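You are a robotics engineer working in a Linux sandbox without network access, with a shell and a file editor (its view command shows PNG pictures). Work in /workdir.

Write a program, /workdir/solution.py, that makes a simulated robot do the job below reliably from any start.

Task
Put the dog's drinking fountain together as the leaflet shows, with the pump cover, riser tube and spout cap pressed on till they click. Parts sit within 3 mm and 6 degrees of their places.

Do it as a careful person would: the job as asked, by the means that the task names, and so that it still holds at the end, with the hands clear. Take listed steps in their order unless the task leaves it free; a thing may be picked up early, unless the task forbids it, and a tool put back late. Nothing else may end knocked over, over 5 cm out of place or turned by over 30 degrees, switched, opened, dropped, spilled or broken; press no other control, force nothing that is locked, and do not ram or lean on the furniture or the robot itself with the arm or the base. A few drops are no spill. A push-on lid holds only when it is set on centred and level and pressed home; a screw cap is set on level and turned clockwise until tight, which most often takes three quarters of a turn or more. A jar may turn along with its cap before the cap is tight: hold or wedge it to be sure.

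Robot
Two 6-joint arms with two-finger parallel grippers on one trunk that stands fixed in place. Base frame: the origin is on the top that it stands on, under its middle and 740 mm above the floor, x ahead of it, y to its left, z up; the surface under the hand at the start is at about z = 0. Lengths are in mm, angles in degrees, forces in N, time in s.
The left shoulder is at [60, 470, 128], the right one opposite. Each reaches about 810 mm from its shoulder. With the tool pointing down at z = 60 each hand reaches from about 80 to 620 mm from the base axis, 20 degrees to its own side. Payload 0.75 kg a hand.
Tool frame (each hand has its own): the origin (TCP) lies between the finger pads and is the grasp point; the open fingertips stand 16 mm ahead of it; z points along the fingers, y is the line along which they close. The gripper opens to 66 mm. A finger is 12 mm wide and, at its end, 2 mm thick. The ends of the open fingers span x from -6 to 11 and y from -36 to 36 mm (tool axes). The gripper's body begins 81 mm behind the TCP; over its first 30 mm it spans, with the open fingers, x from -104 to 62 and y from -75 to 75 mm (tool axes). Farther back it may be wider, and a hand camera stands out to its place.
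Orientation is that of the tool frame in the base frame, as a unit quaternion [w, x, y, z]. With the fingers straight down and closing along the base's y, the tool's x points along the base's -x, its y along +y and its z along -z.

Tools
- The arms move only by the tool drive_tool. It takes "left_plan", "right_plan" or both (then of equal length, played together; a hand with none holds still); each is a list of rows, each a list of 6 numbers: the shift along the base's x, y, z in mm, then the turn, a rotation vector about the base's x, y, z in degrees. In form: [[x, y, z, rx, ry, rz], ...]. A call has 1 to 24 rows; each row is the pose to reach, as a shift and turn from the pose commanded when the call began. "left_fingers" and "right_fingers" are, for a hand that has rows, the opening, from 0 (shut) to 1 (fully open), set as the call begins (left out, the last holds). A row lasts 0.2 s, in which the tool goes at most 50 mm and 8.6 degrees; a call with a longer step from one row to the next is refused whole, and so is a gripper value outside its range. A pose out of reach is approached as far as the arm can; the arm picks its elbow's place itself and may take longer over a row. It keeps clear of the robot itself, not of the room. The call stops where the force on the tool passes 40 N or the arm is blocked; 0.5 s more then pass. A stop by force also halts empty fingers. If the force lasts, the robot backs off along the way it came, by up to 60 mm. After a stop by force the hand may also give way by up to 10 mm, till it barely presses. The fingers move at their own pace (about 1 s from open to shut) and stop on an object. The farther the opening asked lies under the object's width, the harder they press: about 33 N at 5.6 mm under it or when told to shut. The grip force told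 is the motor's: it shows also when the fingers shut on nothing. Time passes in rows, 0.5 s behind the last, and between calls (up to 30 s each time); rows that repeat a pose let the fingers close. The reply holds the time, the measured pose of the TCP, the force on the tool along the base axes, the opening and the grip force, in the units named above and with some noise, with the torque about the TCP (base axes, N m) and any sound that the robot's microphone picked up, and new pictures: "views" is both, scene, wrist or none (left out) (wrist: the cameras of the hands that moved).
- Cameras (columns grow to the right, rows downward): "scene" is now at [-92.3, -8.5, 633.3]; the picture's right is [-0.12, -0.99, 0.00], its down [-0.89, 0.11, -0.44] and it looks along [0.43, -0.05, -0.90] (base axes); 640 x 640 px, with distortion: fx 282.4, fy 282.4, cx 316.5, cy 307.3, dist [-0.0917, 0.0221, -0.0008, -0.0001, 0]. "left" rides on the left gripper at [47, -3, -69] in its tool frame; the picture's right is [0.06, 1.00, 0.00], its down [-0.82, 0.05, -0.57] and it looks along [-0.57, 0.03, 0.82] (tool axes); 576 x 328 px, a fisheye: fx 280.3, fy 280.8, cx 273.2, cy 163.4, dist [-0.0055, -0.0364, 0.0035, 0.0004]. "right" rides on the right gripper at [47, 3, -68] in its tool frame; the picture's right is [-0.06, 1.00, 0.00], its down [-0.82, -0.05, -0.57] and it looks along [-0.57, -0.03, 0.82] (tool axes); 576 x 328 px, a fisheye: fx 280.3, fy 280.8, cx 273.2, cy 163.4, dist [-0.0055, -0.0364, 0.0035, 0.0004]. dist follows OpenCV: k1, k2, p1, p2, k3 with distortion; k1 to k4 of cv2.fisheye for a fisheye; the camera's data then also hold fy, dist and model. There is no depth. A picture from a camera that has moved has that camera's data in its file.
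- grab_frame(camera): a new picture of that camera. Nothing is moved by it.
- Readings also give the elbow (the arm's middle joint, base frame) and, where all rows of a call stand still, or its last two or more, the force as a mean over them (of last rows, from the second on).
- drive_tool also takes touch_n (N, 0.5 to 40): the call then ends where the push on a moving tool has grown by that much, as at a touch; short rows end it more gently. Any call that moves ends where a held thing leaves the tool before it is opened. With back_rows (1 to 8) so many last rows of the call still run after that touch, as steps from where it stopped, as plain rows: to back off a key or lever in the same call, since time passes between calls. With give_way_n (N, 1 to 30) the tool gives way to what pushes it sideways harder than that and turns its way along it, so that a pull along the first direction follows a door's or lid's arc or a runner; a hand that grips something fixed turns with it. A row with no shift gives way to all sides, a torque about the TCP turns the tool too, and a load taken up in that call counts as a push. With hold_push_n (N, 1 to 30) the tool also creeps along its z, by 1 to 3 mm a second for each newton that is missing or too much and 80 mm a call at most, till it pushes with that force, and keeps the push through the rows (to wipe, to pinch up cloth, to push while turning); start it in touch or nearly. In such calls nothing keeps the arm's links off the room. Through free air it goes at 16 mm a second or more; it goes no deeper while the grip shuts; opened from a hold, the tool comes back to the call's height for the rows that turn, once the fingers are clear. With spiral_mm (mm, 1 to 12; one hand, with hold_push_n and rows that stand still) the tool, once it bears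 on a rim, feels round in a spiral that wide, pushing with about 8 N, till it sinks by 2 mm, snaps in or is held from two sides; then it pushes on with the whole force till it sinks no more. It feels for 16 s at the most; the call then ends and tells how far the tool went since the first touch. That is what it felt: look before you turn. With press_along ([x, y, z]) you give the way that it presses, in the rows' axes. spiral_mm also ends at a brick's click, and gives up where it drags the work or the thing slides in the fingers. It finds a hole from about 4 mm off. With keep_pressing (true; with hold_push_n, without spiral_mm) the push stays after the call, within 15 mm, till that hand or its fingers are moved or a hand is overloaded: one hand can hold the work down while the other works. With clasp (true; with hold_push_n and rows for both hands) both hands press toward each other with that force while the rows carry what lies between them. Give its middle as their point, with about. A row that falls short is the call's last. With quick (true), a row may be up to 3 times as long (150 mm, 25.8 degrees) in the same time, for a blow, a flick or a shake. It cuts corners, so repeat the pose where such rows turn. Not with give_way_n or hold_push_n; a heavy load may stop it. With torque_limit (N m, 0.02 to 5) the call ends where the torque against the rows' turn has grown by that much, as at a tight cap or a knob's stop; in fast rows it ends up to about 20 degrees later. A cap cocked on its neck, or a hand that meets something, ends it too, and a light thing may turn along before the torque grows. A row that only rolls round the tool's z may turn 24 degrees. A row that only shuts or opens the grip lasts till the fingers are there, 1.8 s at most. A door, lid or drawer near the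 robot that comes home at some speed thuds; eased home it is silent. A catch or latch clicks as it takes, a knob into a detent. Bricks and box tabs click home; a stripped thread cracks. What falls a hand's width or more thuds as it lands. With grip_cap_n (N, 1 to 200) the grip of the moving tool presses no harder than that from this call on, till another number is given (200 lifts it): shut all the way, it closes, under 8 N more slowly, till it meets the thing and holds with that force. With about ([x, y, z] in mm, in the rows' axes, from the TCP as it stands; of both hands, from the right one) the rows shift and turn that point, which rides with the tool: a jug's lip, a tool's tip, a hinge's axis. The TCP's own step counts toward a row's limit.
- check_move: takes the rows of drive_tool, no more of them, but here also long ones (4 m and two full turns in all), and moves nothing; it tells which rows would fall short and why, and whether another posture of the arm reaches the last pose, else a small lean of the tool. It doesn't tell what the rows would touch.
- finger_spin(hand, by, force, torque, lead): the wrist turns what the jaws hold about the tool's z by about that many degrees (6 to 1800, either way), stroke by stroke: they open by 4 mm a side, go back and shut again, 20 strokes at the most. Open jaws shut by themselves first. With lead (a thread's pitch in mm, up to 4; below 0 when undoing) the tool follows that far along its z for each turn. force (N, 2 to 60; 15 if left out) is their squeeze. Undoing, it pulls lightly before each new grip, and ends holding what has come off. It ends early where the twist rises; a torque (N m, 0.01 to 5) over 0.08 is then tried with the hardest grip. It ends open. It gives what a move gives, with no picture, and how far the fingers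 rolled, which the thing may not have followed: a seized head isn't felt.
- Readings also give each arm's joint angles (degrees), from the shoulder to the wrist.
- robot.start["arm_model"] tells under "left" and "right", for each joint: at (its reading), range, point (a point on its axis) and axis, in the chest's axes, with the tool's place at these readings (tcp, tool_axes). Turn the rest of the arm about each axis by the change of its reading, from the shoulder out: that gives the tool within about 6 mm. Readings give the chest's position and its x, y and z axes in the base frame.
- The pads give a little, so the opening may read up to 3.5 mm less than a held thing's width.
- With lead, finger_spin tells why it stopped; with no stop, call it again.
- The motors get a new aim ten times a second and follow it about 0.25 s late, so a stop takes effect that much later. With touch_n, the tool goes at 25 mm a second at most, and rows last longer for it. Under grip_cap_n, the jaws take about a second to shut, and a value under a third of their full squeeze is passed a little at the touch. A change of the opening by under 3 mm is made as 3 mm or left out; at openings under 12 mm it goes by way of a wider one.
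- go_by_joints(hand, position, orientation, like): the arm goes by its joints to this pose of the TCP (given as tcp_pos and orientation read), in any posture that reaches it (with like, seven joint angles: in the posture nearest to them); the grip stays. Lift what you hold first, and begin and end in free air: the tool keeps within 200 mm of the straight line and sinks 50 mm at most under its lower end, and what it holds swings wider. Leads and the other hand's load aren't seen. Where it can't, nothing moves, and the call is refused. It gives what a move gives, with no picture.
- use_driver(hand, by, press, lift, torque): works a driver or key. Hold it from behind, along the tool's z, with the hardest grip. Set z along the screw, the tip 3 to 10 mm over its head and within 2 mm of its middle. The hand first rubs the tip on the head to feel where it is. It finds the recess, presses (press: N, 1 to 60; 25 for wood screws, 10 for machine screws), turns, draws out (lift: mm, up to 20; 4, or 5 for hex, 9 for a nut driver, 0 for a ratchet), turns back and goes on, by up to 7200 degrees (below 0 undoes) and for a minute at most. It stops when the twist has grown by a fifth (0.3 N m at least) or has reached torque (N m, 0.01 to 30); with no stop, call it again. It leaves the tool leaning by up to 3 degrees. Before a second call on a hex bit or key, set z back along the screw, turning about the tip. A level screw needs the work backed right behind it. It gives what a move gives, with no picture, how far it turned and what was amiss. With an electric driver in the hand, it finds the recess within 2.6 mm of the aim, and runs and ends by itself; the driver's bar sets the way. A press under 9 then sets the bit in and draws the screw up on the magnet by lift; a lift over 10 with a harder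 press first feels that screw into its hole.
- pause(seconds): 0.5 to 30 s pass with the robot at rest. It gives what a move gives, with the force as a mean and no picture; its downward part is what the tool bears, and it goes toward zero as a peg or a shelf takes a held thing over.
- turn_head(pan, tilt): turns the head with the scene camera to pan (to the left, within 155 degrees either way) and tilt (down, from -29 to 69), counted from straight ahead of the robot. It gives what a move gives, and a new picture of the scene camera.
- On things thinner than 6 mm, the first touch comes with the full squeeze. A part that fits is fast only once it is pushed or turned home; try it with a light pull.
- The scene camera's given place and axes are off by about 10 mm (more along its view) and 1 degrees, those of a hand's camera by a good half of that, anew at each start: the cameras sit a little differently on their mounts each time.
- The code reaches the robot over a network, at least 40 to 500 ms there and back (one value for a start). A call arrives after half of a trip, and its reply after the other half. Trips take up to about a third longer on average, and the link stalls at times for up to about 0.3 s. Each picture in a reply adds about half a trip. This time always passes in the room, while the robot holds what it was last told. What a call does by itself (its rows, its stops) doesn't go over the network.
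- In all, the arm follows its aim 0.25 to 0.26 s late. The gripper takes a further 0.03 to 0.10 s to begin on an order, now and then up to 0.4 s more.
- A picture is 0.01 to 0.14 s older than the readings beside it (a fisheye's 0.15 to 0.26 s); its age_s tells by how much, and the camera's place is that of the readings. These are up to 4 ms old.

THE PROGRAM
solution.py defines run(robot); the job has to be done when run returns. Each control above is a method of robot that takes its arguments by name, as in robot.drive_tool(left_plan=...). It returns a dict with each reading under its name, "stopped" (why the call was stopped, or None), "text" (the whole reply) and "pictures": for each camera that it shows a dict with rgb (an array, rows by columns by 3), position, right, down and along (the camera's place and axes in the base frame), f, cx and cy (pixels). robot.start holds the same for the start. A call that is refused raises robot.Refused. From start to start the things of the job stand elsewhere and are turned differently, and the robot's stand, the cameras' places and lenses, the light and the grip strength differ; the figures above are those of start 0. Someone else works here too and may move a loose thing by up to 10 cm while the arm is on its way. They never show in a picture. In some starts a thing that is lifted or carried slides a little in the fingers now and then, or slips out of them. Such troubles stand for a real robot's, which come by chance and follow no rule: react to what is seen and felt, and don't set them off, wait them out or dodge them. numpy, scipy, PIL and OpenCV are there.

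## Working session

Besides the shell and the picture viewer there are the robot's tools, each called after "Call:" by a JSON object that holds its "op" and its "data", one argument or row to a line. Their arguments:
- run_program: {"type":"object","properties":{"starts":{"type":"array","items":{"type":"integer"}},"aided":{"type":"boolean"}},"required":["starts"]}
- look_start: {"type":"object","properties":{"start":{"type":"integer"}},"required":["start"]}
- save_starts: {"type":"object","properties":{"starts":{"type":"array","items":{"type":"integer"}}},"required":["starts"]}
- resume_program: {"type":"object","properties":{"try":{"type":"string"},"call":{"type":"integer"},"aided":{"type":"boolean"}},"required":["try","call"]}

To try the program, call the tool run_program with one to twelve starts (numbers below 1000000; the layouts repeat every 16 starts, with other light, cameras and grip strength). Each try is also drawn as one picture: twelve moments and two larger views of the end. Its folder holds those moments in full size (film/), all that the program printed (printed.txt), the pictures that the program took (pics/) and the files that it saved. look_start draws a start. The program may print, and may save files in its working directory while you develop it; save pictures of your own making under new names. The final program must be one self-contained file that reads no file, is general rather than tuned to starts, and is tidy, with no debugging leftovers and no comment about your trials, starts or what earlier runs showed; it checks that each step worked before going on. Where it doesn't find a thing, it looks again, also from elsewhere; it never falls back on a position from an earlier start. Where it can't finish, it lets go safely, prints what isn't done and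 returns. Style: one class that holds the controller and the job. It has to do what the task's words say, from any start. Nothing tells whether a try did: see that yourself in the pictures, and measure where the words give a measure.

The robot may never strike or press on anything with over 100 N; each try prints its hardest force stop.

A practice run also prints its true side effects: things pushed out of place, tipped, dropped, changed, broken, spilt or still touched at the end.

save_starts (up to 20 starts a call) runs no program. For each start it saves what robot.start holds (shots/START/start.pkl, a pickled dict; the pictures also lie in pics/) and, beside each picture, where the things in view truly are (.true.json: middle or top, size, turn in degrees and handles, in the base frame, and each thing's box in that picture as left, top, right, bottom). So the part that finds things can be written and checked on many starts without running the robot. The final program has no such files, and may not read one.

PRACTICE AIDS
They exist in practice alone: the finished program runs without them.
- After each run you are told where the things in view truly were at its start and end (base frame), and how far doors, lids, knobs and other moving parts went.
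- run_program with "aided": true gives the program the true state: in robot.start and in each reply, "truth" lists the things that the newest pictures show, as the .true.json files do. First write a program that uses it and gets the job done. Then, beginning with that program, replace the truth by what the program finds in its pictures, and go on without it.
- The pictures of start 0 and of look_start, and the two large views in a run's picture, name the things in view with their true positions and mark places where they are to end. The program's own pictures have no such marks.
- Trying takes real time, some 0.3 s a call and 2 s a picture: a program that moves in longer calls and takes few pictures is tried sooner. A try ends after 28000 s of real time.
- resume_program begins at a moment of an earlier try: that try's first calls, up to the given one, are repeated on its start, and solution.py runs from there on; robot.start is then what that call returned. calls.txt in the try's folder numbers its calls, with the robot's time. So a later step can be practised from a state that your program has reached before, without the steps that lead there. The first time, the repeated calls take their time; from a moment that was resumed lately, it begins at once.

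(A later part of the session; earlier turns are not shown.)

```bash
        pose = position * [1, 0, 1], spin(1, np.degrees(np.arctan2(rotation[0, 2], rotation[2, 2])))
        self.load[hand] = SimpleNamespace(part=part, pose=pose, gripped=pose)
        self.line(hand, raised(self.tool(hand), 25), 10)
        self.measure_load(hand, self.look(hand))

    def holding_pose(self, stance, pose):
        """The tool pose that gives the held part this pose."""
        position, rotation = self.load[stance.hand].pose
        tool = facing(stance.yaw, stance.tilt)
        axis, wanted = tool @ rotation[:, 2], pose[1][:, 2]
        tool = turn(unit(np.cross(axis, wanted)) * angle_between(axis, wanted)) @ tool
        return pose[0] - tool @ position, tool

    def release(self, hand):
        """Stop pushing, open the fingers and lift the hand clear."""
        self.relax(hand)
        part, self.last_place = self.load[hand].part, self.load_pose(hand)[0]
        self.load[hand] = None
        self.set_fingers(hand, part.width + 14)
        self.line(hand, raised(self.tool(hand), lift_off(part)), 15)

    def put_down(self, stance):
        """Set the held part on the table.  One that doesn't stand upright may roll: it is looked for anew."""
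        hand, load = stance.hand, self.load[stance.hand]
        self.travel(hand, raised(self.holding_pose(stance, stance.pose), 25))
        self.measure_load(hand, self.look(hand))
        self.descend(hand, self.holding_pose(stance, stance.pose), load.pose[0], -1.0, 2.0)
        self.release(hand)
        if lean(stance.pose) < 1:
            self.things.append(new_thing(load.part, upright(self.last_place * [1, 1, 0])))
            self.confirm(hand, self.things[-1])

    def slide_in(self, hand, step, pose):
        """Lower the held part into its place.  Tell how far above its seat it stays."""
        foot = self.load[hand].pose[0]
        self.line(hand, raised(pose, step.depth + 18), 10)
        self.note("begin", hand, step)
        self.descend(hand, pose, foot, step.depth + 3)
        for _ in range(4):
            miss = self.miss(hand, pose, foot)
            if aside(miss) < 0.6 or miss[2] < step.depth:
                break
            self.nudge(hand, pose, foot, 0.5)
        self.note("aimed", hand, step)
        self.descend(hand, pose, foot, step.stop, 0.3)
        for _ in range(2):
            if self.miss(hand, pose, foot)[2] > min(step.guided - 0.5, step.stop + 5.5) and self.push(hand) > 7:
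                self.note("down", hand, step)
                self.wiggle(hand, foot)
                self.descend(hand, pose, foot, step.stop, 1.0)
        self.note("down", hand, step)
        return self.miss(hand, pose, foot)[2]

    def insert(self, step, stance):
        """Bring the held part into its place and let go; one that clicks is pressed first."""
        hand, load = stance.hand, self.load[stance.hand]

        def hover(height):
            self.travel(hand, raised(self.holding_pose(stance, upright(self.seat_of(step))), height))
            shot = self.look(hand)
            self.measure_load(hand, shot)
            self.check_fountain(shot)
            shift, turned = relative(load.gripped, load.pose)
            if np.linalg.norm(shift + (turned[:, 2] - UP) * load.part.grip_height) > 7 or lean((0, turned)) > 10:
                raise Mishap(f"the {load.part.name} has slid in the fingers")

        if entry_height(step) > step.depth + 40:
            hover(entry_height(step) + 4)
        for offset in ((0, 0, 0), (-1.5, 0, 0), (1.5, 0, 0), (0, 1.5, 0), (0, -1.5, 0)):
            hover(step.depth + 30)
            place = self.seat_of(step) + spin(2, stance.yaw) @ offset
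            if self.slide_in(hand, step, self.holding_pose(stance, upright(place))) < step.guided:
                break
        else:
            self.blocked.append(self.tool(hand))
            raise Mishap(f"the {load.part.name} does not go in")
        if step.clicks:
            self.press(hand, load.pose[0], self.clicks_due(step))
        self.note("rests", hand, step)
        self.release(hand)

    def clicks_due(self, step):
        """How many push fits are home once this step is done."""
        return sum(other.clicks for other in STEPS[:self.done]) + step.clicks

    def touch_top(self, step, stance):
        """Push on the top of a part in its place with the fingertips.  Tell how high it stands."""
        hand, (opening, height) = stance.hand, step.pad
        rotation, tips = facing(stance.yaw, stance.tilt), FINGERTIPS + [0, 0, 3]
        height += 4.7 * abs(np.sin(np.radians(stance.tilt)))
        pose = self.seat_of(step) + height * UP - rotation @ tips, rotation
        self.travel(hand, raised(pose, max(step.depth - step.stop, 16) + 12))
        self.set_fingers(hand, opening)
        self.descend(hand, pose, tips, 0, 0.5)
        above = self.miss(hand, pose, tips)[2]
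        self.note("tips", self.miss(hand, pose, tips), self.push(hand))
        if above < min(step.guided, 6) and (step.clicks or step.part is COVER):
            self.press(hand, tips, self.clicks_due(step))
        self.line(hand, raised(pose, max(step.depth - step.stop, 16) + 12), 15)
        self.set_fingers(hand, 66)
        return above

    def looks_seated(self, hand, step):
        """Whether the hand's camera shows the part at its seat at all, and whether exactly so."""
        shot = self.look(hand)
        self.check_fountain(shot)
        thing = new_thing(step.part, upright(self.seat_of(step)), seated=True)
        seen = self.sight(shot, thing, 5.0, 2.0)
        colour = colour_share(shot, step.part, relative(self.eye(shot), pose_of(thing)), self.screens(shot))
        self.note("placed", thing, seen, colour)
        exact = seen and np.linalg.norm(seen.pose[0] - thing.position) < 2.8 and lean(seen.pose) < 3
        return bool(seen) or colour > 0.4, bool(exact)

    def settle(self, step, stance):
        """Make sure that a part which was let go at its seat is home; push it there if need be."""
        there, exact = self.looks_seated(stance.hand, step)
        if step.clicks:
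            for _ in range(2):
                if there and self.clicks < self.clicks_due(step):
                    self.touch_top(step, stance)
            if self.clicks < self.clicks_due(step):
                raise Mishap(f"the {step.part.name} does not click")
        elif not exact:
            if self.touch_top(step, stance) > 3 or not self.looks_seated(stance.hand, step)[0]:
                raise Mishap(f"the {step.part.name} does not sit in its place")
        self.things.append(new_thing(step.part, upright(self.seat_of(step)), seated=True))

    # ---- the job

    def fit_part(self, step):
        """Bring a step's part on by one carry.  Tell whether it is in its place now."""
        if step.part is FILTER:
            shot = self.view_fountain(HANDS)
            if shot is None or not self.find_pocket(shot):
                raise Mishap("no free pocket is to be seen in the tray")
        thing = self.find(step)
        offset = thing.position - self.seat_of(step)
        if np.linalg.norm(offset) < 4 and lean(pose_of(thing)) < 6 and not self.settled:
            self.forget(thing)
            stance = min(self.seat_stances(step).values(), key=lambda stance: stance.cost)
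            self.travel(stance.hand, raised(grip_pose(step.part, stance.pose, stance.yaw, stance.tilt, False),
                                            lift_off(step.part)))
        else:
            plan = self.plan(thing, step)
            self.note("plan", step.part.name, plan)
            self.pick(thing, plan.pick)
            if plan.relay:
                self.put_down(plan.put)
                return False
            self.insert(step, stance := plan.put)
        self.settled, self.last_place = True, self.seat_of(step)
        self.settle(step, stance)
        self.settled, self.last_place = False, None
        return True

    def empty_hands(self):
        """Put down on the table whatever is held."""
        for hand in HANDS:
            if load := self.load[hand]:
                self.measure_load(hand, self.look(hand))
                axis = load.pose[1][:, 2]
                angle = 5 * round(np.degrees(np.arctan2(-axis[0], -axis[2])) / 5) % 360
                held = {(hand, angle): SimpleNamespace(cost=0.0)}
                plan = self.relay(STEPS[self.done], held, self.tool(hand)[0], 30 < angle < 330)
                if not np.isfinite(plan.cost):
                    raise Mishap(f"there is no room to put the {load.part.name} down")
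                self.put_down(plan.put)

    def recover(self):
        """After a mishap: back off, find the fountain again, and empty the hands."""
        for hand in HANDS:
            if not self.parked[hand]:
                self.relax(hand)
                self.line(hand, self.highest(hand, self.tool(hand), 200), 20)
        self.park(*HANDS)
        moved = self.trace_fountain(self.overview(), 130.0)
        self.empty_hands()
        for hands in [("left",), ("right",)] if moved > 5 else [HANDS]:
            self.view_fountain(hands)

    def do_step(self, step):
        troubled = False
        for _ in range(ATTEMPTS):
            try:
                if troubled:
                    self.recover()
                troubled = False
                if self.fit_part(step):
                    return
            except (Mishap, self.robot.Refused, np.linalg.LinAlgError) as mishap:
                print(f"Trouble with the {step.part.name}: {mishap}.")
                self.note("MISHAP", mishap)
                troubled = True
        raise Mishap(f"the {step.part.name} could not be fitted")

    def withdraw(self):
        """Let go of whatever is held, as low as can be, and take the hands away."""
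        try:
            self.empty_hands()
        except (Mishap, self.robot.Refused):
            for hand in HANDS:
                if self.load[hand]:
                    self.descend(hand, raised(self.tool(hand), -self.tool(hand)[0][2]), FINGERTIPS, 0)
                    self.release(hand)
        self.park(*HANDS)

    def run(self):
        try:
            if not self.things:
                self.build_map([self.shot(hand, self.robot.start) for hand in HANDS] + self.survey())
            for step in STEPS[self.done:]:
                self.note("state")
                self.do_step(step)
                self.done += 1
        except (Mishap, self.robot.Refused) as mishap:
            print(f"Giving up: {mishap}.")
        try:
            self.withdraw()
        except (Mishap, self.robot.Refused) as mishap:
            print(f"The hands are not clear: {mishap}.")
        left = [step.part.name for step in STEPS[self.done:]]
        print(f"Not fitted: {', '.join(left)}." if left else "The fountain is put together.")


def run(robot):
    FountainJob(robot).run()
E
sed -i 's/self.clicks, self.done, self.random = 0, 0, np.random.default_rng(0)/self.clicks, self.done, self.random = 0, 0, np.random.default_rng(0)\n        self.recent, self.settled = [], False/' src/d_map.py
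```

```text
(no output)
```

```bash
cd /workdir && ls && ls src dev runs && wc -l src/*.py && cat dev/build.sh
```

```text
dev
pics
runs
shots
solution.py
src
start0
dev:
an1.py
an2.py
an3.py
an4.py
an5.py
an6.py
base.py
build.sh
cmdlog.py
crop.py
e1.py
e2.py
e3.py
e4.py
e5.py
e6.py
fake.py
fitfing.py
fitlid.py
fitprof.py
kin.py
lab.py
mont.py
moves.py
prof0.py
refine.py
replay.py
sh.py
st.py
t1.py
t11.py
t2.py
t3.py
t4.py
t5.py
t6.py
t7.py
t8.py
t9.py
vis.py

runs:
002_start0
003_start0
004_start8
005_start8
006_start9
007_start2
008_start16
008_start17
008_start18
008_start19
008_start20
008_start21
008_start22
008_start23
009_start24
009_start25
009_start26
009_start27
009_start28
009_start29
009_start30
009_start31
010_start8
011_start8
012_start8
013_start0
013_start13
013_start3
013_start6

src:
a_kit.py
b_kin.py
c_vision.py
d_map.py
e_motion.py
f_job.py
z_dev.py
   95 src/a_kit.py
  158 src/b_kin.py
  310 src/c_vision.py
  426 src/d_map.py
  374 src/e_motion.py
  388 src/f_job.py
   90 src/z_dev.py
 1841 total
#!/bin/bash
cd /workdir/src; cat [a-f]_*.py > ../solution.py
[ "$1" = final ] || cat z_dev.py $1 >> ../solution.py
cd ..; python3 -c "import ast;ast.parse(open('solution.py').read())" && wc -l solution.py
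```

```bash
cd /workdir && cat src/a_kit.py src/b_kin.py
```

```text
"""Put the dog's drinking fountain together with two arms and their cameras.

Every part is a solid of revolution, so it is found by its colour and measured by
fitting its outline to the edges in a picture.  The same measurements calibrate the
arms, whose readings are off by millimetres and degrees.  Lengths are in mm, angles in
degrees.  A pose is a pair (position, rotation matrix); a part's origin is the middle
of its foot.
"""
from types import SimpleNamespace

import cv2
import numpy as np
from scipy.spatial.transform import Rotation

# ---------------------------------------------------------------------------- the kit


def kind(name, colour, core, grip, profile, creases, rough=0.1, squeeze=0.0):
    """A kind of part.

    core: radius, bottom and top of the cylinder that shows its colour.
    grip: its width, the height of the fingertips on it, and its waist, to turn it over by.
    profile: its section as (radius, height) corners; creases: those that show as edges.
    rough: how far its radius may look off.  squeeze: the opening to ask for when gripping it.
    """
    profile = np.array(profile, float)
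    return SimpleNamespace(name=name, colour=colour, core=core, profile=profile, creases=creases,
                           width=grip[0], grip_height=grip[1], waist=grip[2], rough=rough,
                           squeeze=squeeze, radius=profile[:, 0].max(), height=profile[:, 1].max(),
                           wide=profile[:, 0].max() > 50)


BASIN = kind("basin", "blue", (95, 25, 95), (0, 0, 0),
             [(0, 0), (98, 0), (106, 104), (100.7, 104), (99.3, 74.7), (92.2, 74.7), (83.8, 5.7),
              (24.9, 5.7), (24.9, 14.5), (21.9, 14.5), (20.8, 11), (20.8, 5.7), (0, 5.7)],
             [2, 3, 4, 5, 6, 8, 9])
PUMP = kind("pump", "black", (18, 8, 36), (40, 17, 21),
            [(0, 0), (20, 0), (20, 27), (20, 29), (20, 40), (16.2, 40), (16.2, 43), (15.2, 44),
             (13.6, 44), (13.6, 40), (9, 40), (7.5, 38.5), (7.5, 20), (0, 20)],
            [1, 2, 3, 4, 6, 8, 10, 11])
IMPELLER = kind("impeller", "red", (10, 21, 29), (23, 22, 24),
                [(0, 0), (6.5, 0), (6.5, 18), (12, 18), (11.7, 30.4), (3, 32), (0, 32)],
                [1, 3, 4], rough=0.8)
COVER = kind("pump cover", "grey", (17, 5, 16), (40, 4, 8),
             [(16.3, 0), (20, 0), (20, 16), (18, 18), (6, 18), (6, 31), (5, 32), (3.7, 32),
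              (3.7, 15), (16.3, 15)],
             [0, 1, 2, 3, 4, 7])
FOAM = kind("foam sleeve", "yellow", (27, 6, 26), (58, 10, 15),
            [(21, 0), (29, 0), (29, 30), (22, 30), (21, 28)], [0, 1, 2, 3], rough=0.6, squeeze=55.5)
RISER = kind("riser tube", "white", (7, 12, 60), (18, 36, 37),
             [(6, 0), (9.1, 0), (9.1, 72.5), (7.5, 74), (6, 74)], [0, 1, 2, 4])
TRAY = kind("filter tray", "white", (93, 5, 11), (32, 13, 18),
            [(9.5, 0), (97, 0), (97, 11), (16, 11), (16, 24), (9.5, 24)], [1, 2, 4, 5])
FILTER = kind("carbon filter", "green", (25, 4, 14), (52, 7, 9),
              [(0, 0), (26, 0), (26, 16.2), (24.5, 18), (21.9, 18), (0, 18)], [1, 2, 4])
LID = kind("steel lid", "grey", (102, 3, 6), (41, 7.5, 12),
           [(9.4, 0), (99, 0), (99, 3), (106, 3), (106, 6.3), (94, 6.3), (89.2, 3), (82.6, 3),
            (69.7, 3), (20.6, 3.2), (20.6, 15.6), (17.6, 20.3), (9.4, 20.3)],
           [3, 4, 5, 6, 7, 8, 9, 10, 11, 12])
CAP = kind("spout cap", "orange", (17, 4, 16), (38, 4, 9),
           [(9.2, 0), (19, 0), (19, 17.5), (16, 23), (3.7, 26), (3.7, 20), (9.2, 20)], [0, 1, 2, 3, 4])


def step(part, seat, depth, guided, tilt, pad, clicks=False, stop=0.0):
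    """A step of the leaflet.

    seat: the height of the part's foot in the end.  depth: how far it slides in to get there;
    guided: from how far above it can't miss any more; stop: how far above it is let go.
    tilt: how far the hand may tilt.  pad: the opening and height at which fingertips meet its top.
    """
    return SimpleNamespace(part=part, seat=seat, depth=depth, guided=guided, tilt=tilt, pad=pad,
                           clicks=clicks, stop=stop)


STEPS = [step(PUMP, 6.7, 9.3, 8, 15, (26, 44)),
         step(IMPELLER, 28.7, 18, 13, 10, (0, 32)),
         step(COVER, 46.7, 4, 4, 10, (22, 18), clicks=True),
         step(FOAM, 16.0, 49, 42, 15, (48, 30), stop=35),
         step(RISER, 65.0, 14, 8, 10, (10, 74), clicks=True),
         step(TRAY, 75.0, 64, 25, 35, (24, 24)),
         step(FILTER, 78.0, 8, 6.5, 15, (42, 18)),
         step(FILTER, 78.0, 8, 6.5, 15, (42, 18)),
         step(LID, 100.3, 39, 15, 20, (24, 20)),
         step(CAP, 127.0, 12, 7, 10, (10, 25.5), clicks=True)]
# The tray's pockets lie this far from its axis; the holes in their floors show where.
POCKET_OFFSET, POCKET_FLOOR, BASIN_FLOOR = 55.0, 3.2, 5.7
POCKET_HOLES = np.array([(radius * np.cos(a), radius * np.sin(a), 0) for radius, count in ((8, 6), (16.8, 12))
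                         for a in np.arange(count) * 2 * np.pi / count])
# The leaflet is a board that leans back from its front edge.
LEAFLET_WIDTH, LEAFLET_DEPTH, LEAFLET_HEIGHT, LEAFLET_LEAN = 420.0, 193.0, 265.0, 33.0
# The robot's own head pole and arm bases as columns: x, y, radius, top.
COLUMNS = np.array([(0, 0, 52, 55), (0, 0, 38, 120), (0, 0, 30, 700),
                    (60, 470, 105, 25), (60, 470, 75, 170), (-40, 470, 70, 80),
                    (60, -470, 105, 25), (60, -470, 75, 170), (-40, -470, 70, 80)])

# ------------------------------------------------------------------- poses and the arms

HANDS = ("left", "right")
SHOULDER = {"left": np.array([60.0, 470.0, 128.0]), "right": np.array([60.0, -470.0, 128.0])}
UPPER_ARM, FOREARM, HAND, ELBOW_KINK = 305.9, 300.0, 200.0, 11.3
JOINT_RANGE = np.array([(-160, -98, 34, -100, 12, -166), (160, 66, 170, 100, 122, 166)])
# Friction lets each joint trail its command by about PLAY; STIFFNESS is in N m a degree.
PLAY = np.array([0.15, 1.0, 0.75, 0.1, 0.3, 0.1])
STIFFNESS = np.array([0.75, 3.4, 3.3, 0.18, 0.65, 0.18])
UP, FINGERTIPS = np.array([0.0, 0.0, 1.0]), np.array([2.5, 0.0, 13.0])
# Corners of a shut finger in the tool frame: the near edge's root and tip, the tip's
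# inner corners, the far edge's root; then further points of its bulk.
FINGER = np.array([(16.8, 22.1, -30), (7.2, 3.1, 16), (7.2, -0.14, 16), (-2.15, -0.14, 16),
                   (-19.1, 4.6, -30), (-36, 6, -70), (20, 36, -42), (22, 46, -58)])
# Spread of an arm's errors: joint zeros, sag under gravity, base shift and lean, tool offset.
ARM_SPREAD = np.array([2.5] * 6 + [1.0] * 3 + [8.0] * 3 + [0.5] * 2 + [1.5] * 3 + [0.5] * 3)
HEAD_SPREAD = np.array([1e-3] * 14 + [10.0, 10.0, 20.0] + [1.2] * 3)


def turn(vector):
    """The matrix of a rotation vector."""
    return Rotation.from_rotvec(vector, degrees=True).as_matrix()


def turn_between(start, end):
    """The rotation vector that takes one orientation to another."""
    return Rotation.from_matrix(end @ start.T).as_rotvec(degrees=True)


def spin(axis, angles):
    """Rotation matrices about the x (0), y (1) or z (2) axis."""
    angles = np.radians(angles)
    i, j = (axis + 1) % 3, (axis + 2) % 3
    out = np.zeros(np.shape(angles) + (3, 3))
    out[..., axis, axis] = 1
    out[..., i, i] = out[..., j, j] = np.cos(angles)
    out[..., j, i] = np.sin(angles)
    out[..., i, j] = -np.sin(angles)
    return out


def unit(vectors):
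    return vectors / (np.linalg.norm(vectors, axis=-1, keepdims=True) + 1e-12)


def compose(outer, inner):
    return outer[0] + outer[1] @ inner[0], outer[1] @ inner[1]


def relative(frame, pose):
    return frame[1].T @ (pose[0] - frame[0]), frame[1].T @ pose[1]


def upright(position):
    return np.array(position, float), np.eye(3)


def raised(pose, height):
    return pose[0] + height * UP, pose[1]


def angle_between(first, second):
    return np.degrees(np.arccos(np.clip((unit(first) * unit(second)).sum(-1), -1, 1)))


def lean(pose):
    """The angle between a pose's z axis and the vertical."""
    return angle_between(pose[1][:, 2], UP)


def facing(yaw, tilt):
    """Fingers down, the camera looking towards yaw, the fingertips leaning that way by tilt."""
    return spin(2, yaw) @ spin(1, np.negative(tilt)) @ np.diag([-1.0, 1.0, -1.0])


def heading_of(vector):
    return np.degrees(np.arctan2(vector[1], vector[0]))


def joints_for(hand, pose):
    """The joint angles (..., 6) that give tool poses, with the arm stretched if too far."""
    position, rotation = pose
    x, y, z = np.moveaxis(position - HAND * rotation[..., 2] - SHOULDER[hand], -1, 0)
    cosine = (x * x + y * y + z * z - UPPER_ARM ** 2 - FOREARM ** 2) / (2 * UPPER_ARM * FOREARM)
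    bend = np.arccos(np.clip(cosine, -1, 1))
    rise = (np.arctan2(z, np.hypot(x, y))
            + np.arctan2(FOREARM * np.sin(bend), UPPER_ARM + FOREARM * np.cos(bend)))
    waist, bend, rise = np.degrees([np.arctan2(y, x), bend, rise])
    rest = (spin(2, waist) @ spin(1, bend - rise)).swapaxes(-1, -2) @ (rotation[..., ::-1] * [1, 1, -1])
    wrist = np.degrees([np.arctan2(rest[..., 1, 0], -rest[..., 2, 0]),
                        np.arccos(np.clip(rest[..., 0, 0], -1, 1)),
                        np.arctan2(rest[..., 0, 1], rest[..., 0, 2])])
    return np.stack([waist, 90 - rise - ELBOW_KINK, bend + ELBOW_KINK, *wrist], -1)


def within_range(joints):
    return ((joints > JOINT_RANGE[0]) & (joints < JOINT_RANGE[1])).all(-1)


def tool_pose(hand, joints):
    """The tool poses that joint angles (..., 6) give."""
    frame = spin(2, joints[..., 0]) @ spin(1, joints[..., 1] + ELBOW_KINK - 90)
    position = SHOULDER[hand] + UPPER_ARM * frame[..., 0]
    frame = frame @ spin(1, joints[..., 2] - ELBOW_KINK)
    position = position + FOREARM * frame[..., 0]
    frame = frame @ spin(0, joints[..., 3]) @ spin(1, joints[..., 4]) @ spin(0, joints[..., 5])
    return position + HAND * frame[..., 0], frame[..., ::-1] * [-1, 1, 1]


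def true_tool_pose(hand, joints, errors):
    """Where the fingers truly are at these joint readings, given the arm's errors."""
    upper = joints[..., 1] + ELBOW_KINK - 90
    fore = joints[..., 1] + joints[..., 2] - 90
    upper, fore, tool = np.cos(np.radians([upper, fore, fore + joints[..., 4]]))
    joints = joints + errors[:6]
    joints[..., 1] += errors[6] * (0.6 * upper + 0.35 * fore + 0.08 * tool)
    joints[..., 2] += errors[7] * (0.8 * fore + 0.2 * tool)
    joints[..., 4] += errors[8] * tool
    position, rotation = tool_pose(hand, joints)
    foot, stand = SHOULDER[hand] * [1, 1, 0], spin(0, errors[12]) @ spin(1, errors[13])
    pose = (position - foot) @ stand.T + foot + errors[9:12], stand @ rotation
    return compose(pose, (errors[14:17], turn(errors[17:])))


def body_points():
    """Points on the side of the gripper's body that faces the table, in the tool frame."""
    points = [(x, y, -81) for x in (-30, 0, 35) for y in np.linspace(-75, 75, 9)]
    points += [(x, y, z) for x in (-55, -80, -104) for y in (-30, 0, 30) for z in (-81, -130)]
    points += [(x, y, -60) for x in (45, 62) for y in (-22, 0, 22)]
    points += [(x, y, -115) for x in (-30, 35) for y in (-75, 75)] + [(62, 0, -110)]
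    points += [(45 * np.cos(a), 45 * np.sin(a), z) for a in np.arange(8) * np.pi / 4
               for z in (-160, -225)]
    return np.array(points, float)


def finger_points(opening):
    """Points along the outer edges of both fingers, in the tool frame."""
    points = []
    for tip, root in ((FINGER[1], FINGER[0]), (FINGER[3] + [0, 3, 0], FINGER[4] + [0, 12, 0])):
        edge = tip + np.outer(np.linspace(0, 1.5, 7), root - tip) + [0, opening / 2, 0]
        points += [edge, edge * [1, -1, 1]]
    return np.vstack(points)


def resting(part, place, pitch, heading):
    """The pose of a part that rests with its waist above a place, tipped by pitch towards heading."""
    rotation = spin(2, heading) @ spin(1, pitch)
    lowest = (part.profile @ [-abs(rotation[2, 0]), rotation[2, 2]]).min()
    return place - part.waist * rotation[:, 2] * [1, 1, 0] - lowest * UP, rotation


def grip_pose(part, pose, yaw, tilt, turning):
    """The tool poses that hold a part with this pose, by its waist if it is to be turned over."""
    rotation, slant = facing(yaw, tilt), np.radians(tilt)
    height = part.grip_height + 3 * np.cos(slant) + 4.7 * np.abs(np.sin(slant))
    height = np.where(turning, part.waist, height)
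    return pose[0] + np.multiply.outer(height, pose[1][:, 2]) - rotation @ FINGERTIPS, rotation
```

```bash
cd /workdir && cat src/c_vision.py
```

```text
# ----------------------------------------------------------------------------- pictures


def project(lens, points):
    """The pixels of points given in the camera's frame."""
    x, y, z = np.moveaxis(points, -1, 0)
    k = lens["dist"]
    if lens["model"] == "fisheye":
        radius = np.hypot(x, y) + 1e-9
        angle = np.minimum(np.arctan2(radius, z), 1.45)
        a2 = angle * angle
        gain = angle * (1 + a2 * (k[0] + a2 * (k[1] + a2 * (k[2] + a2 * k[3])))) / radius
        x, y = x * gain, y * gain
    else:
        z = np.maximum(z, 0.5 * np.hypot(x, y) + 1e-9)
        x, y = x / z, y / z
        r2 = x * x + y * y
        gain = 1 + r2 * (k[0] + r2 * (k[1] + r2 * k[4]))
        x, y = (x * gain + 2 * k[2] * x * y + k[3] * (r2 + 2 * x * x),
                y * gain + 2 * k[3] * x * y + k[2] * (r2 + 2 * y * y))
    return np.stack([lens["f"] * x + lens["cx"], lens["fy"] * y + lens["cy"]], -1)


def sample(image, pixels):
    """The values of an image at pixels (..., 2); zero outside it."""
    grid = pixels.reshape(-1, pixels.shape[-2], 2).astype(np.float32)
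    values = cv2.remap(image, grid, None, cv2.INTER_LINEAR)
    return values.reshape(pixels.shape[:-1] + image.shape[2:])


def tone_of(rgb):
    """A picture smoothed and with its shadows lifted, for finding edges."""
    return cv2.GaussianBlur(16 * np.sqrt(rgb.astype(np.float32) + 4), (0, 0), 0.8)


def colours_of(rgb, view):
    """A mask for each colour of the kit; greys are judged against the wood near them."""
    smooth = cv2.GaussianBlur(rgb.astype(np.float32), (0, 0), 0.9)
    warm = np.log((smooth[..., 0] + 8) / (smooth[..., 1] + 8))
    cool = np.log((smooth[..., 2] + 8) / (smooth[..., 1] + 8))
    light = smooth.max(2)
    wood = (view > 0) & (warm > 0.08) & (warm < 0.33) & (cool < -0.16) & (cool > -0.45)
    usual = np.median(light[wood if wood.sum() > 500 else view > 0])
    nearby = [cv2.blur((values * wood).astype(np.float32), (61, 61)) for values in (light, 1)]
    light = light / ((nearby[0] + 0.08 * usual) / (nearby[1] + 0.08))
    plain = (np.abs(warm + 0.04) < 0.17) & (np.abs(cool - 0.04) < 0.17) & (cool - warm > -0.17)
    masks = {"blue": (warm < -0.25) & (cool > 0.12),
             "green": (warm < -0.13) & (warm + cool < -0.3) & (cool < -0.08),
             "yellow": (cool < -0.48) & (warm > -0.08) & (warm < 0.3),
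             "red": (warm > 0.5) & (cool > -0.33),
             "orange": (warm > 0.36) & (cool < -0.48),
             "white": plain & (light > 1.25),
             "grey": plain & (light > 0.42) & (light < 2.0),
             "black": plain & (light < 0.6)}
    return {name: 255 * mask.astype(np.uint8) for name, mask in masks.items()}


def normals_at(lens, points, tangents):
    """The pixels of points on curves, and the curves' normals in the picture."""
    pixels = project(lens, points)
    along = unit(project(lens, points + 0.1 * tangents) - pixels)
    return pixels, along[:, ::-1] * [-1, 1]


def nearest_edges(tone, pixels, normals, reach, rising=False):
    """How far along its normal each pixel's most likely edge lies, and how strong it is."""
    steps = np.arange(-reach - 1, reach + 1.01, 0.5)
    line = pixels[:, None] + normals[:, None] * steps[:, None]
    side = (normals[:, ::-1] * [-1.5, 1.5])[:, None]
    values = sum(sample(tone, line + k * side) for k in (-1, 0, 1)) / 3
    change = values[:, 3:-1] - values[:, 1:-3]
    slope = np.maximum(change.sum(2), 0) / 1.7 if rising else np.linalg.norm(change, axis=2)
    steps = steps[3:-3]
    before, here, after = slope[:, :-2], slope[:, 1:-1], slope[:, 2:]
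    peak = (here >= before) & (here > after) & (here > 3)
    merit = peak * np.sqrt(here) * np.exp(-0.5 * (steps / (0.6 * reach)) ** 2)
    best = np.arange(len(pixels)), merit.argmax(1)
    bend = np.minimum(before[best] - 2 * here[best] + after[best], -1e-6)
    offset = steps[best[1]] + np.clip(0.25 * (before[best] - after[best]) / bend, -0.5, 0.5)
    return offset, here[best] * peak[best]


def finger_edges(opening):
    """Points and tangents of the outline of both fingers, in the tool frame."""
    points, tangents = [], []
    for side in (1, -1):
        corners = (FINGER + [0, opening / 2, 0]) * [1, side, 1]
        for i, shares in ((0, np.linspace(0.1, 0.97, 30)), (2, np.linspace(0.2, 0.8, 8)),
                          (3, np.linspace(0.04, 0.8, 30))):
            edge = corners[i + 1] - corners[i]
            points.append(corners[i] + shares[:, None] * edge)
            tangents.append(np.tile(side * unit(edge), (len(shares), 1)))
    return np.vstack(points), np.vstack(tangents)


def fit_mount(lens, tone, mount, opening):
    """Where a hand's camera sits on the tool, from the outline of the dark fingers."""
    points, tangents = finger_edges(opening)

    def seen_from(change):
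        position, rotation = compose(mount, (change[:3], turn(change[3:])))
        return normals_at(lens, (points - position) @ rotation, tangents @ rotation)

    across = np.stack(np.meshgrid(*[np.arange(-16.0, 16.1)] * 2, [0.0]), -1).reshape(-1, 1, 3)
    normals, grey, best = seen_from(np.zeros(6))[1], tone.max(2), (-np.inf, None)
    for depth in range(-39, 40, 3):
        shifts = across + [0, 0, depth]
        pixels = project(lens, (points - mount[0]) @ mount[1] - shifts)
        contrast = sample(grey, pixels + 4 * normals) - sample(grey, pixels - 4 * normals)
        merit = np.clip(contrast, -40, 40).mean(1)
        if merit.max() > best[0]:
            best = merit.max(), shifts[merit.argmax(), 0]
    change, spread = np.r_[best[1], 0, 0, 0], np.array([5, 5, 12, 0.5, 0.5, 0.5])
    for reach in (8, 6, 4, 3, 2, 2, 2):
        pixels, normals = seen_from(change)
        offset, strength = nearest_edges(tone, pixels, normals, reach, rising=True)
        slopes = np.stack([((seen_from(change + 0.01 * step)[0] - pixels) * normals).sum(1) * 100
                           for step in np.eye(6)], 1)
        weight = 2 * np.minimum(strength / 10, 1) / (1 + (3 * offset / reach) ** 2)
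        change = change + np.linalg.solve((slopes.T * weight) @ slopes + np.diag(spread ** -2),
                                          (slopes.T * weight) @ offset - change / spread ** 2)
    return compose(mount, (change[:3], turn(change[3:])))


def open_view(lens, shape, mount, opening):
    """A mask of the pixels that show the room: inside the lens and clear of the fingers."""
    mask = np.zeros(shape[:2], np.uint8)
    if mount is None:
        mask[4:-4, 4:-4] = 1
        return mask
    cv2.circle(mask, (shape[1] // 2, shape[0] // 2), round(0.475 * shape[1]), 1, -1)
    for side in (1, -1):
        corners = ((FINGER + [0, opening / 2, 0]) * [1, side, 1] - mount[0]) @ mount[1]
        flat = corners[:, :2] / np.maximum(corners[:, 2:], 5)
        hull = cv2.convexHull(flat.astype(np.float32))[:, 0]
        ring = np.vstack([np.linspace(a, b, 24) for a, b in zip(hull, np.roll(hull, -1, 0))])
        cv2.fillPoly(mask, [project(lens, np.c_[ring, np.ones(len(ring))]).round().astype(int)], 0)
    return cv2.erode(mask, np.ones((7, 7), np.uint8), borderValue=0)


def hidden(profile, points, eye):
    """Which points a solid of revolution hides from an eye; all in the solid's frame."""
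    rays = eye - points
    rise = np.where(np.abs(rays[:, 2:]) < 1e-3, 1e-3, rays[:, 2:])
    r0, z0 = profile.T
    dr, dz = (np.roll(profile, -1, 0) - profile).T
    t0, t1 = (z0 - points[:, 2:]) / rise, dz / rise
    x0, y0 = points[:, :1] + t0 * rays[:, :1], points[:, 1:2] + t0 * rays[:, 1:2]
    x1, y1 = t1 * rays[:, :1], t1 * rays[:, 1:2]
    a, b, c = x1 * x1 + y1 * y1 - dr * dr, x0 * x1 + y0 * y1 - r0 * dr, x0 * x0 + y0 * y0 - r0 * r0
    a = np.where(np.abs(a) < 1e-9, 1e-9, a)
    square = b * b - a * c
    share = (-b + np.sqrt(np.maximum(square, 0)) * [[[1]], [[-1]]]) / a
    t = t0 + share * t1
    clear = 0.6 / np.linalg.norm(rays, axis=1, keepdims=True)
    return ((square > 0) & (share >= 0) & (share <= 1) & (t > clear) & (t < 1)).any((0, 2))


def outline(part, eye):
    """Points and tangents of the creases and silhouettes that an eye sees, in the part's frame."""
    profile, towards = part.profile, np.arctan2(eye[1], eye[0])
    spacing = max(np.linalg.norm(eye) / 110, part.radius / 30)
    points, tangents = [], []
    for radius, height in profile[part.creases]:
        count = max(12, int(2 * np.pi * radius / spacing))
        angles = towards + np.arange(count) * 2 * np.pi / count
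        cos, sin = np.cos(angles), np.sin(angles)
        points.append(np.c_[radius * cos, radius * sin, np.full(count, height)])
        tangents.append(np.c_[-sin, cos, np.zeros(count)])
    for start, (dr, dz) in zip(profile, np.roll(profile, -1, 0) - profile):
        if dz < 3.5:
            continue
        cosine = (start[0] - dr / dz * (start[1] - eye[2])) / (np.hypot(eye[0], eye[1]) + 1e-6)
        if abs(cosine) < 0.98:
            count = max(2, int(dz / spacing))
            radius, height = (start + np.outer((np.arange(count) + 0.5) / count, (dr, dz))).T
            for angle in towards + np.arccos(cosine) * np.array([1, -1]):
                cos, sin = np.cos(angle), np.sin(angle)
                points.append(np.c_[radius * cos, radius * sin, height])
                tangents.append(np.tile(unit(np.array([dr * cos, dr * sin, dz])), (count, 1)))
    points, tangents = np.vstack(points), np.vstack(tangents)
    seen = ~hidden(profile, points, eye)
    return points[seen], tangents[seen]


def in_view(shot, points, screens):
    """Which points (camera frame) a picture shows, past the (part, pose) pairs in screens."""
    seen = sample(shot.open, project(shot.lens, points)) > 0
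    for part, (position, rotation) in screens:
        if seen.any():
            seen[seen] = ~hidden(part.profile, (points[seen] - position) @ rotation,
                                 -position @ rotation)
    return seen


def visible_outline(shot, part, pose, screens):
    """The outline that a picture shows (camera frame), and its share of the whole outline."""
    position, rotation = pose
    points, tangents = outline(part, -position @ rotation)
    points, tangents = points @ rotation.T + position, tangents @ rotation.T
    seen = in_view(shot, points, screens)
    return points[seen], tangents[seen], seen.mean()


def core_points(part, pose):
    radius, bottom, top = part.core
    ring = spin(2, np.arange(0, 360, 30))[:, :, 0] * radius
    points = np.vstack([ring * size + height * UP for size in (0.7, 1) for height in (bottom, top)])
    return points @ pose[1].T + pose[0]


def colour_share(shot, part, pose, screens):
    """How much of what a picture shows of a part's core has the part's colour."""
    points = core_points(part, pose)
    points = points[in_view(shot, points, screens)]
    if len(points) < 4:
        return 0.0
    return np.mean(sample(shot.colours[part.colour], project(shot.lens, points)) > 127)


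def outline_merit(shot, part, pose, screens, shifts, step):
    """How much contrast a part's outline meets after each of these shifts, which lie step apart."""
    points, tangents, _ = visible_outline(shot, part, pose, screens)
    if len(points) < 12:
        return np.zeros(len(shifts))
    pick = slice(None, None, len(points) // 120 + 1)
    points, normals = points[pick], normals_at(shot.lens, points[pick], tangents[pick])[1]
    pixels = project(shot.lens, (points + shifts[:, None]).astype(np.float32))
    width = max(1.0, 0.7 * step * shot.lens["f"] / np.linalg.norm(pose[0])) * normals
    tone = tone_for(shot, part)
    contrast = np.linalg.norm(sample(tone, pixels + width) - sample(tone, pixels - width), axis=2)
    return (np.sqrt(np.minimum(contrast, 60)) * sample(shot.open, pixels)).mean(1)


def search_outline(shot, part, pose, screens, reach):
    """The pose, shifted by up to reach, at which the outline meets most edges."""
    middle = pose[0] + pose[1][:, 2] * part.height / 2
    distance = np.linalg.norm(middle)
    across = unit(np.cross(middle, [0, 1, 0]))
    axes = np.array([across, np.cross(unit(middle), across), unit(middle)])
    step = max(1.3 * distance / shot.lens["f"], reach / 14)
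    steps = np.arange(-round(reach / step), round(reach / step) + 1) * step
    depth_step = step * distance / max(part.radius, part.height / 2)
    depths = np.arange(-int(reach / depth_step), int(reach / depth_step) + 1) * depth_step
    shifts = np.stack(np.meshgrid(steps, steps, depths), -1).reshape(-1, 3) @ axes
    merit = outline_merit(shot, part, pose, screens, shifts, step) + 1e-6
    merit *= 1 - 0.1 * np.minimum((shifts ** 2).sum(1) / reach ** 2, 2)
    return pose[0] + shifts[merit.argmax()], pose[1]


def fill_vanes(rgb, red):
    """A picture in which the gaps between the impeller's vanes are painted red."""
    rgb = rgb.copy()
    count, blobs = cv2.connectedComponents(cv2.dilate(red, np.ones((5, 5), np.uint8)))
    pixels, blobs = np.argwhere(red)[:, ::-1].astype(np.int32), blobs[red > 0]
    for blob in np.flatnonzero(np.bincount(blobs, minlength=count) >= 20):
        cv2.fillConvexPoly(rgb, cv2.convexHull(pixels[blobs == blob]), (190, 20, 20))
    return rgb


def tone_for(shot, part):
    return shot.filled if part is IMPELLER else shot.tone


def pose_change(start, end):
    """From one pose of a round part to another: the shift, and the lean about start's x and y."""
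    axis = np.einsum("...ij,...i->...j", start[1], end[1][..., 2])
    return np.concatenate([end[0] - start[0], np.degrees(axis[..., 1::-1] * [-1, 1])], -1)


def changed(pose, change):
    """The pose of a round part after such a change."""
    return pose[0] + change[:3], pose[1] @ turn([change[3], change[4], 0])


def fit_outline(shot, part, pose, screens, trust, reaches=(5, 4, 3, 2.5, 2, 2)):
    """Fit a part's outline to a picture's edges, from a pose in the camera's frame.

    trust is the inverse covariance (5 x 5) of that pose.  The result holds the fitted pose,
    how well the edges bear it out, and what the edges alone say (offset, root).
    """
    guess, tone = pose, tone_for(shot, part)
    for reach in reaches:
        points, tangents, _ = visible_outline(shot, part, pose, screens)
        if len(points) < 12:
            return None
        pixels, normals = normals_at(shot.lens, points, tangents)
        offset, strength = nearest_edges(tone, pixels, normals, reach)
        moves = [np.broadcast_to(axis, points.shape) for axis in np.eye(3)]
        moves += [np.radians(np.cross(pose[1][:, i], points - pose[0])) for i in (0, 1)]
        slopes = ((project(shot.lens, points + 0.01 * np.array(moves)) - pixels) * normals).sum(2).T * 100
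        change, pull = np.zeros(5), trust @ pose_change(pose, guess)
        for scale in (reach / 2, reach / 3, reach / 4):
            miss = offset - slopes @ change
            weight = 2 * np.minimum(strength / 12, 1) ** 2 / (1 + (miss / scale) ** 2)
            normal, push = (slopes.T * weight) @ slopes, (slopes.T * weight) @ offset
            change = np.linalg.solve(normal + trust, push + pull)
        pose = changed(pose, change)
    distance = np.linalg.norm(pose[0])
    pixel, ray = distance / shot.lens["f"], unit(pose[0])
    bias = np.diag([(0.3 * pixel) ** 2 + (part.rough / 3) ** 2] * 3
                   + [0.15 ** 2 + (15 * (pixel + 2 * part.rough) / part.radius) ** 2] * 2)
    bias[:3, :3] += np.outer(ray, ray) * (distance * (part.rough + 0.3 * pixel) / part.radius) ** 2
    normal = normal + 1e-4 * np.eye(5)
    root = np.linalg.inv(np.linalg.cholesky(np.linalg.inv(normal) + bias))
    support = np.mean((np.abs(offset - slopes @ change) < 1) & (strength > 4))
    return SimpleNamespace(pose=pose, support=support, colour=colour_share(shot, part, pose, screens),
                           length=len(points), root=root, offset=np.linalg.solve(normal, push) - change)
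```

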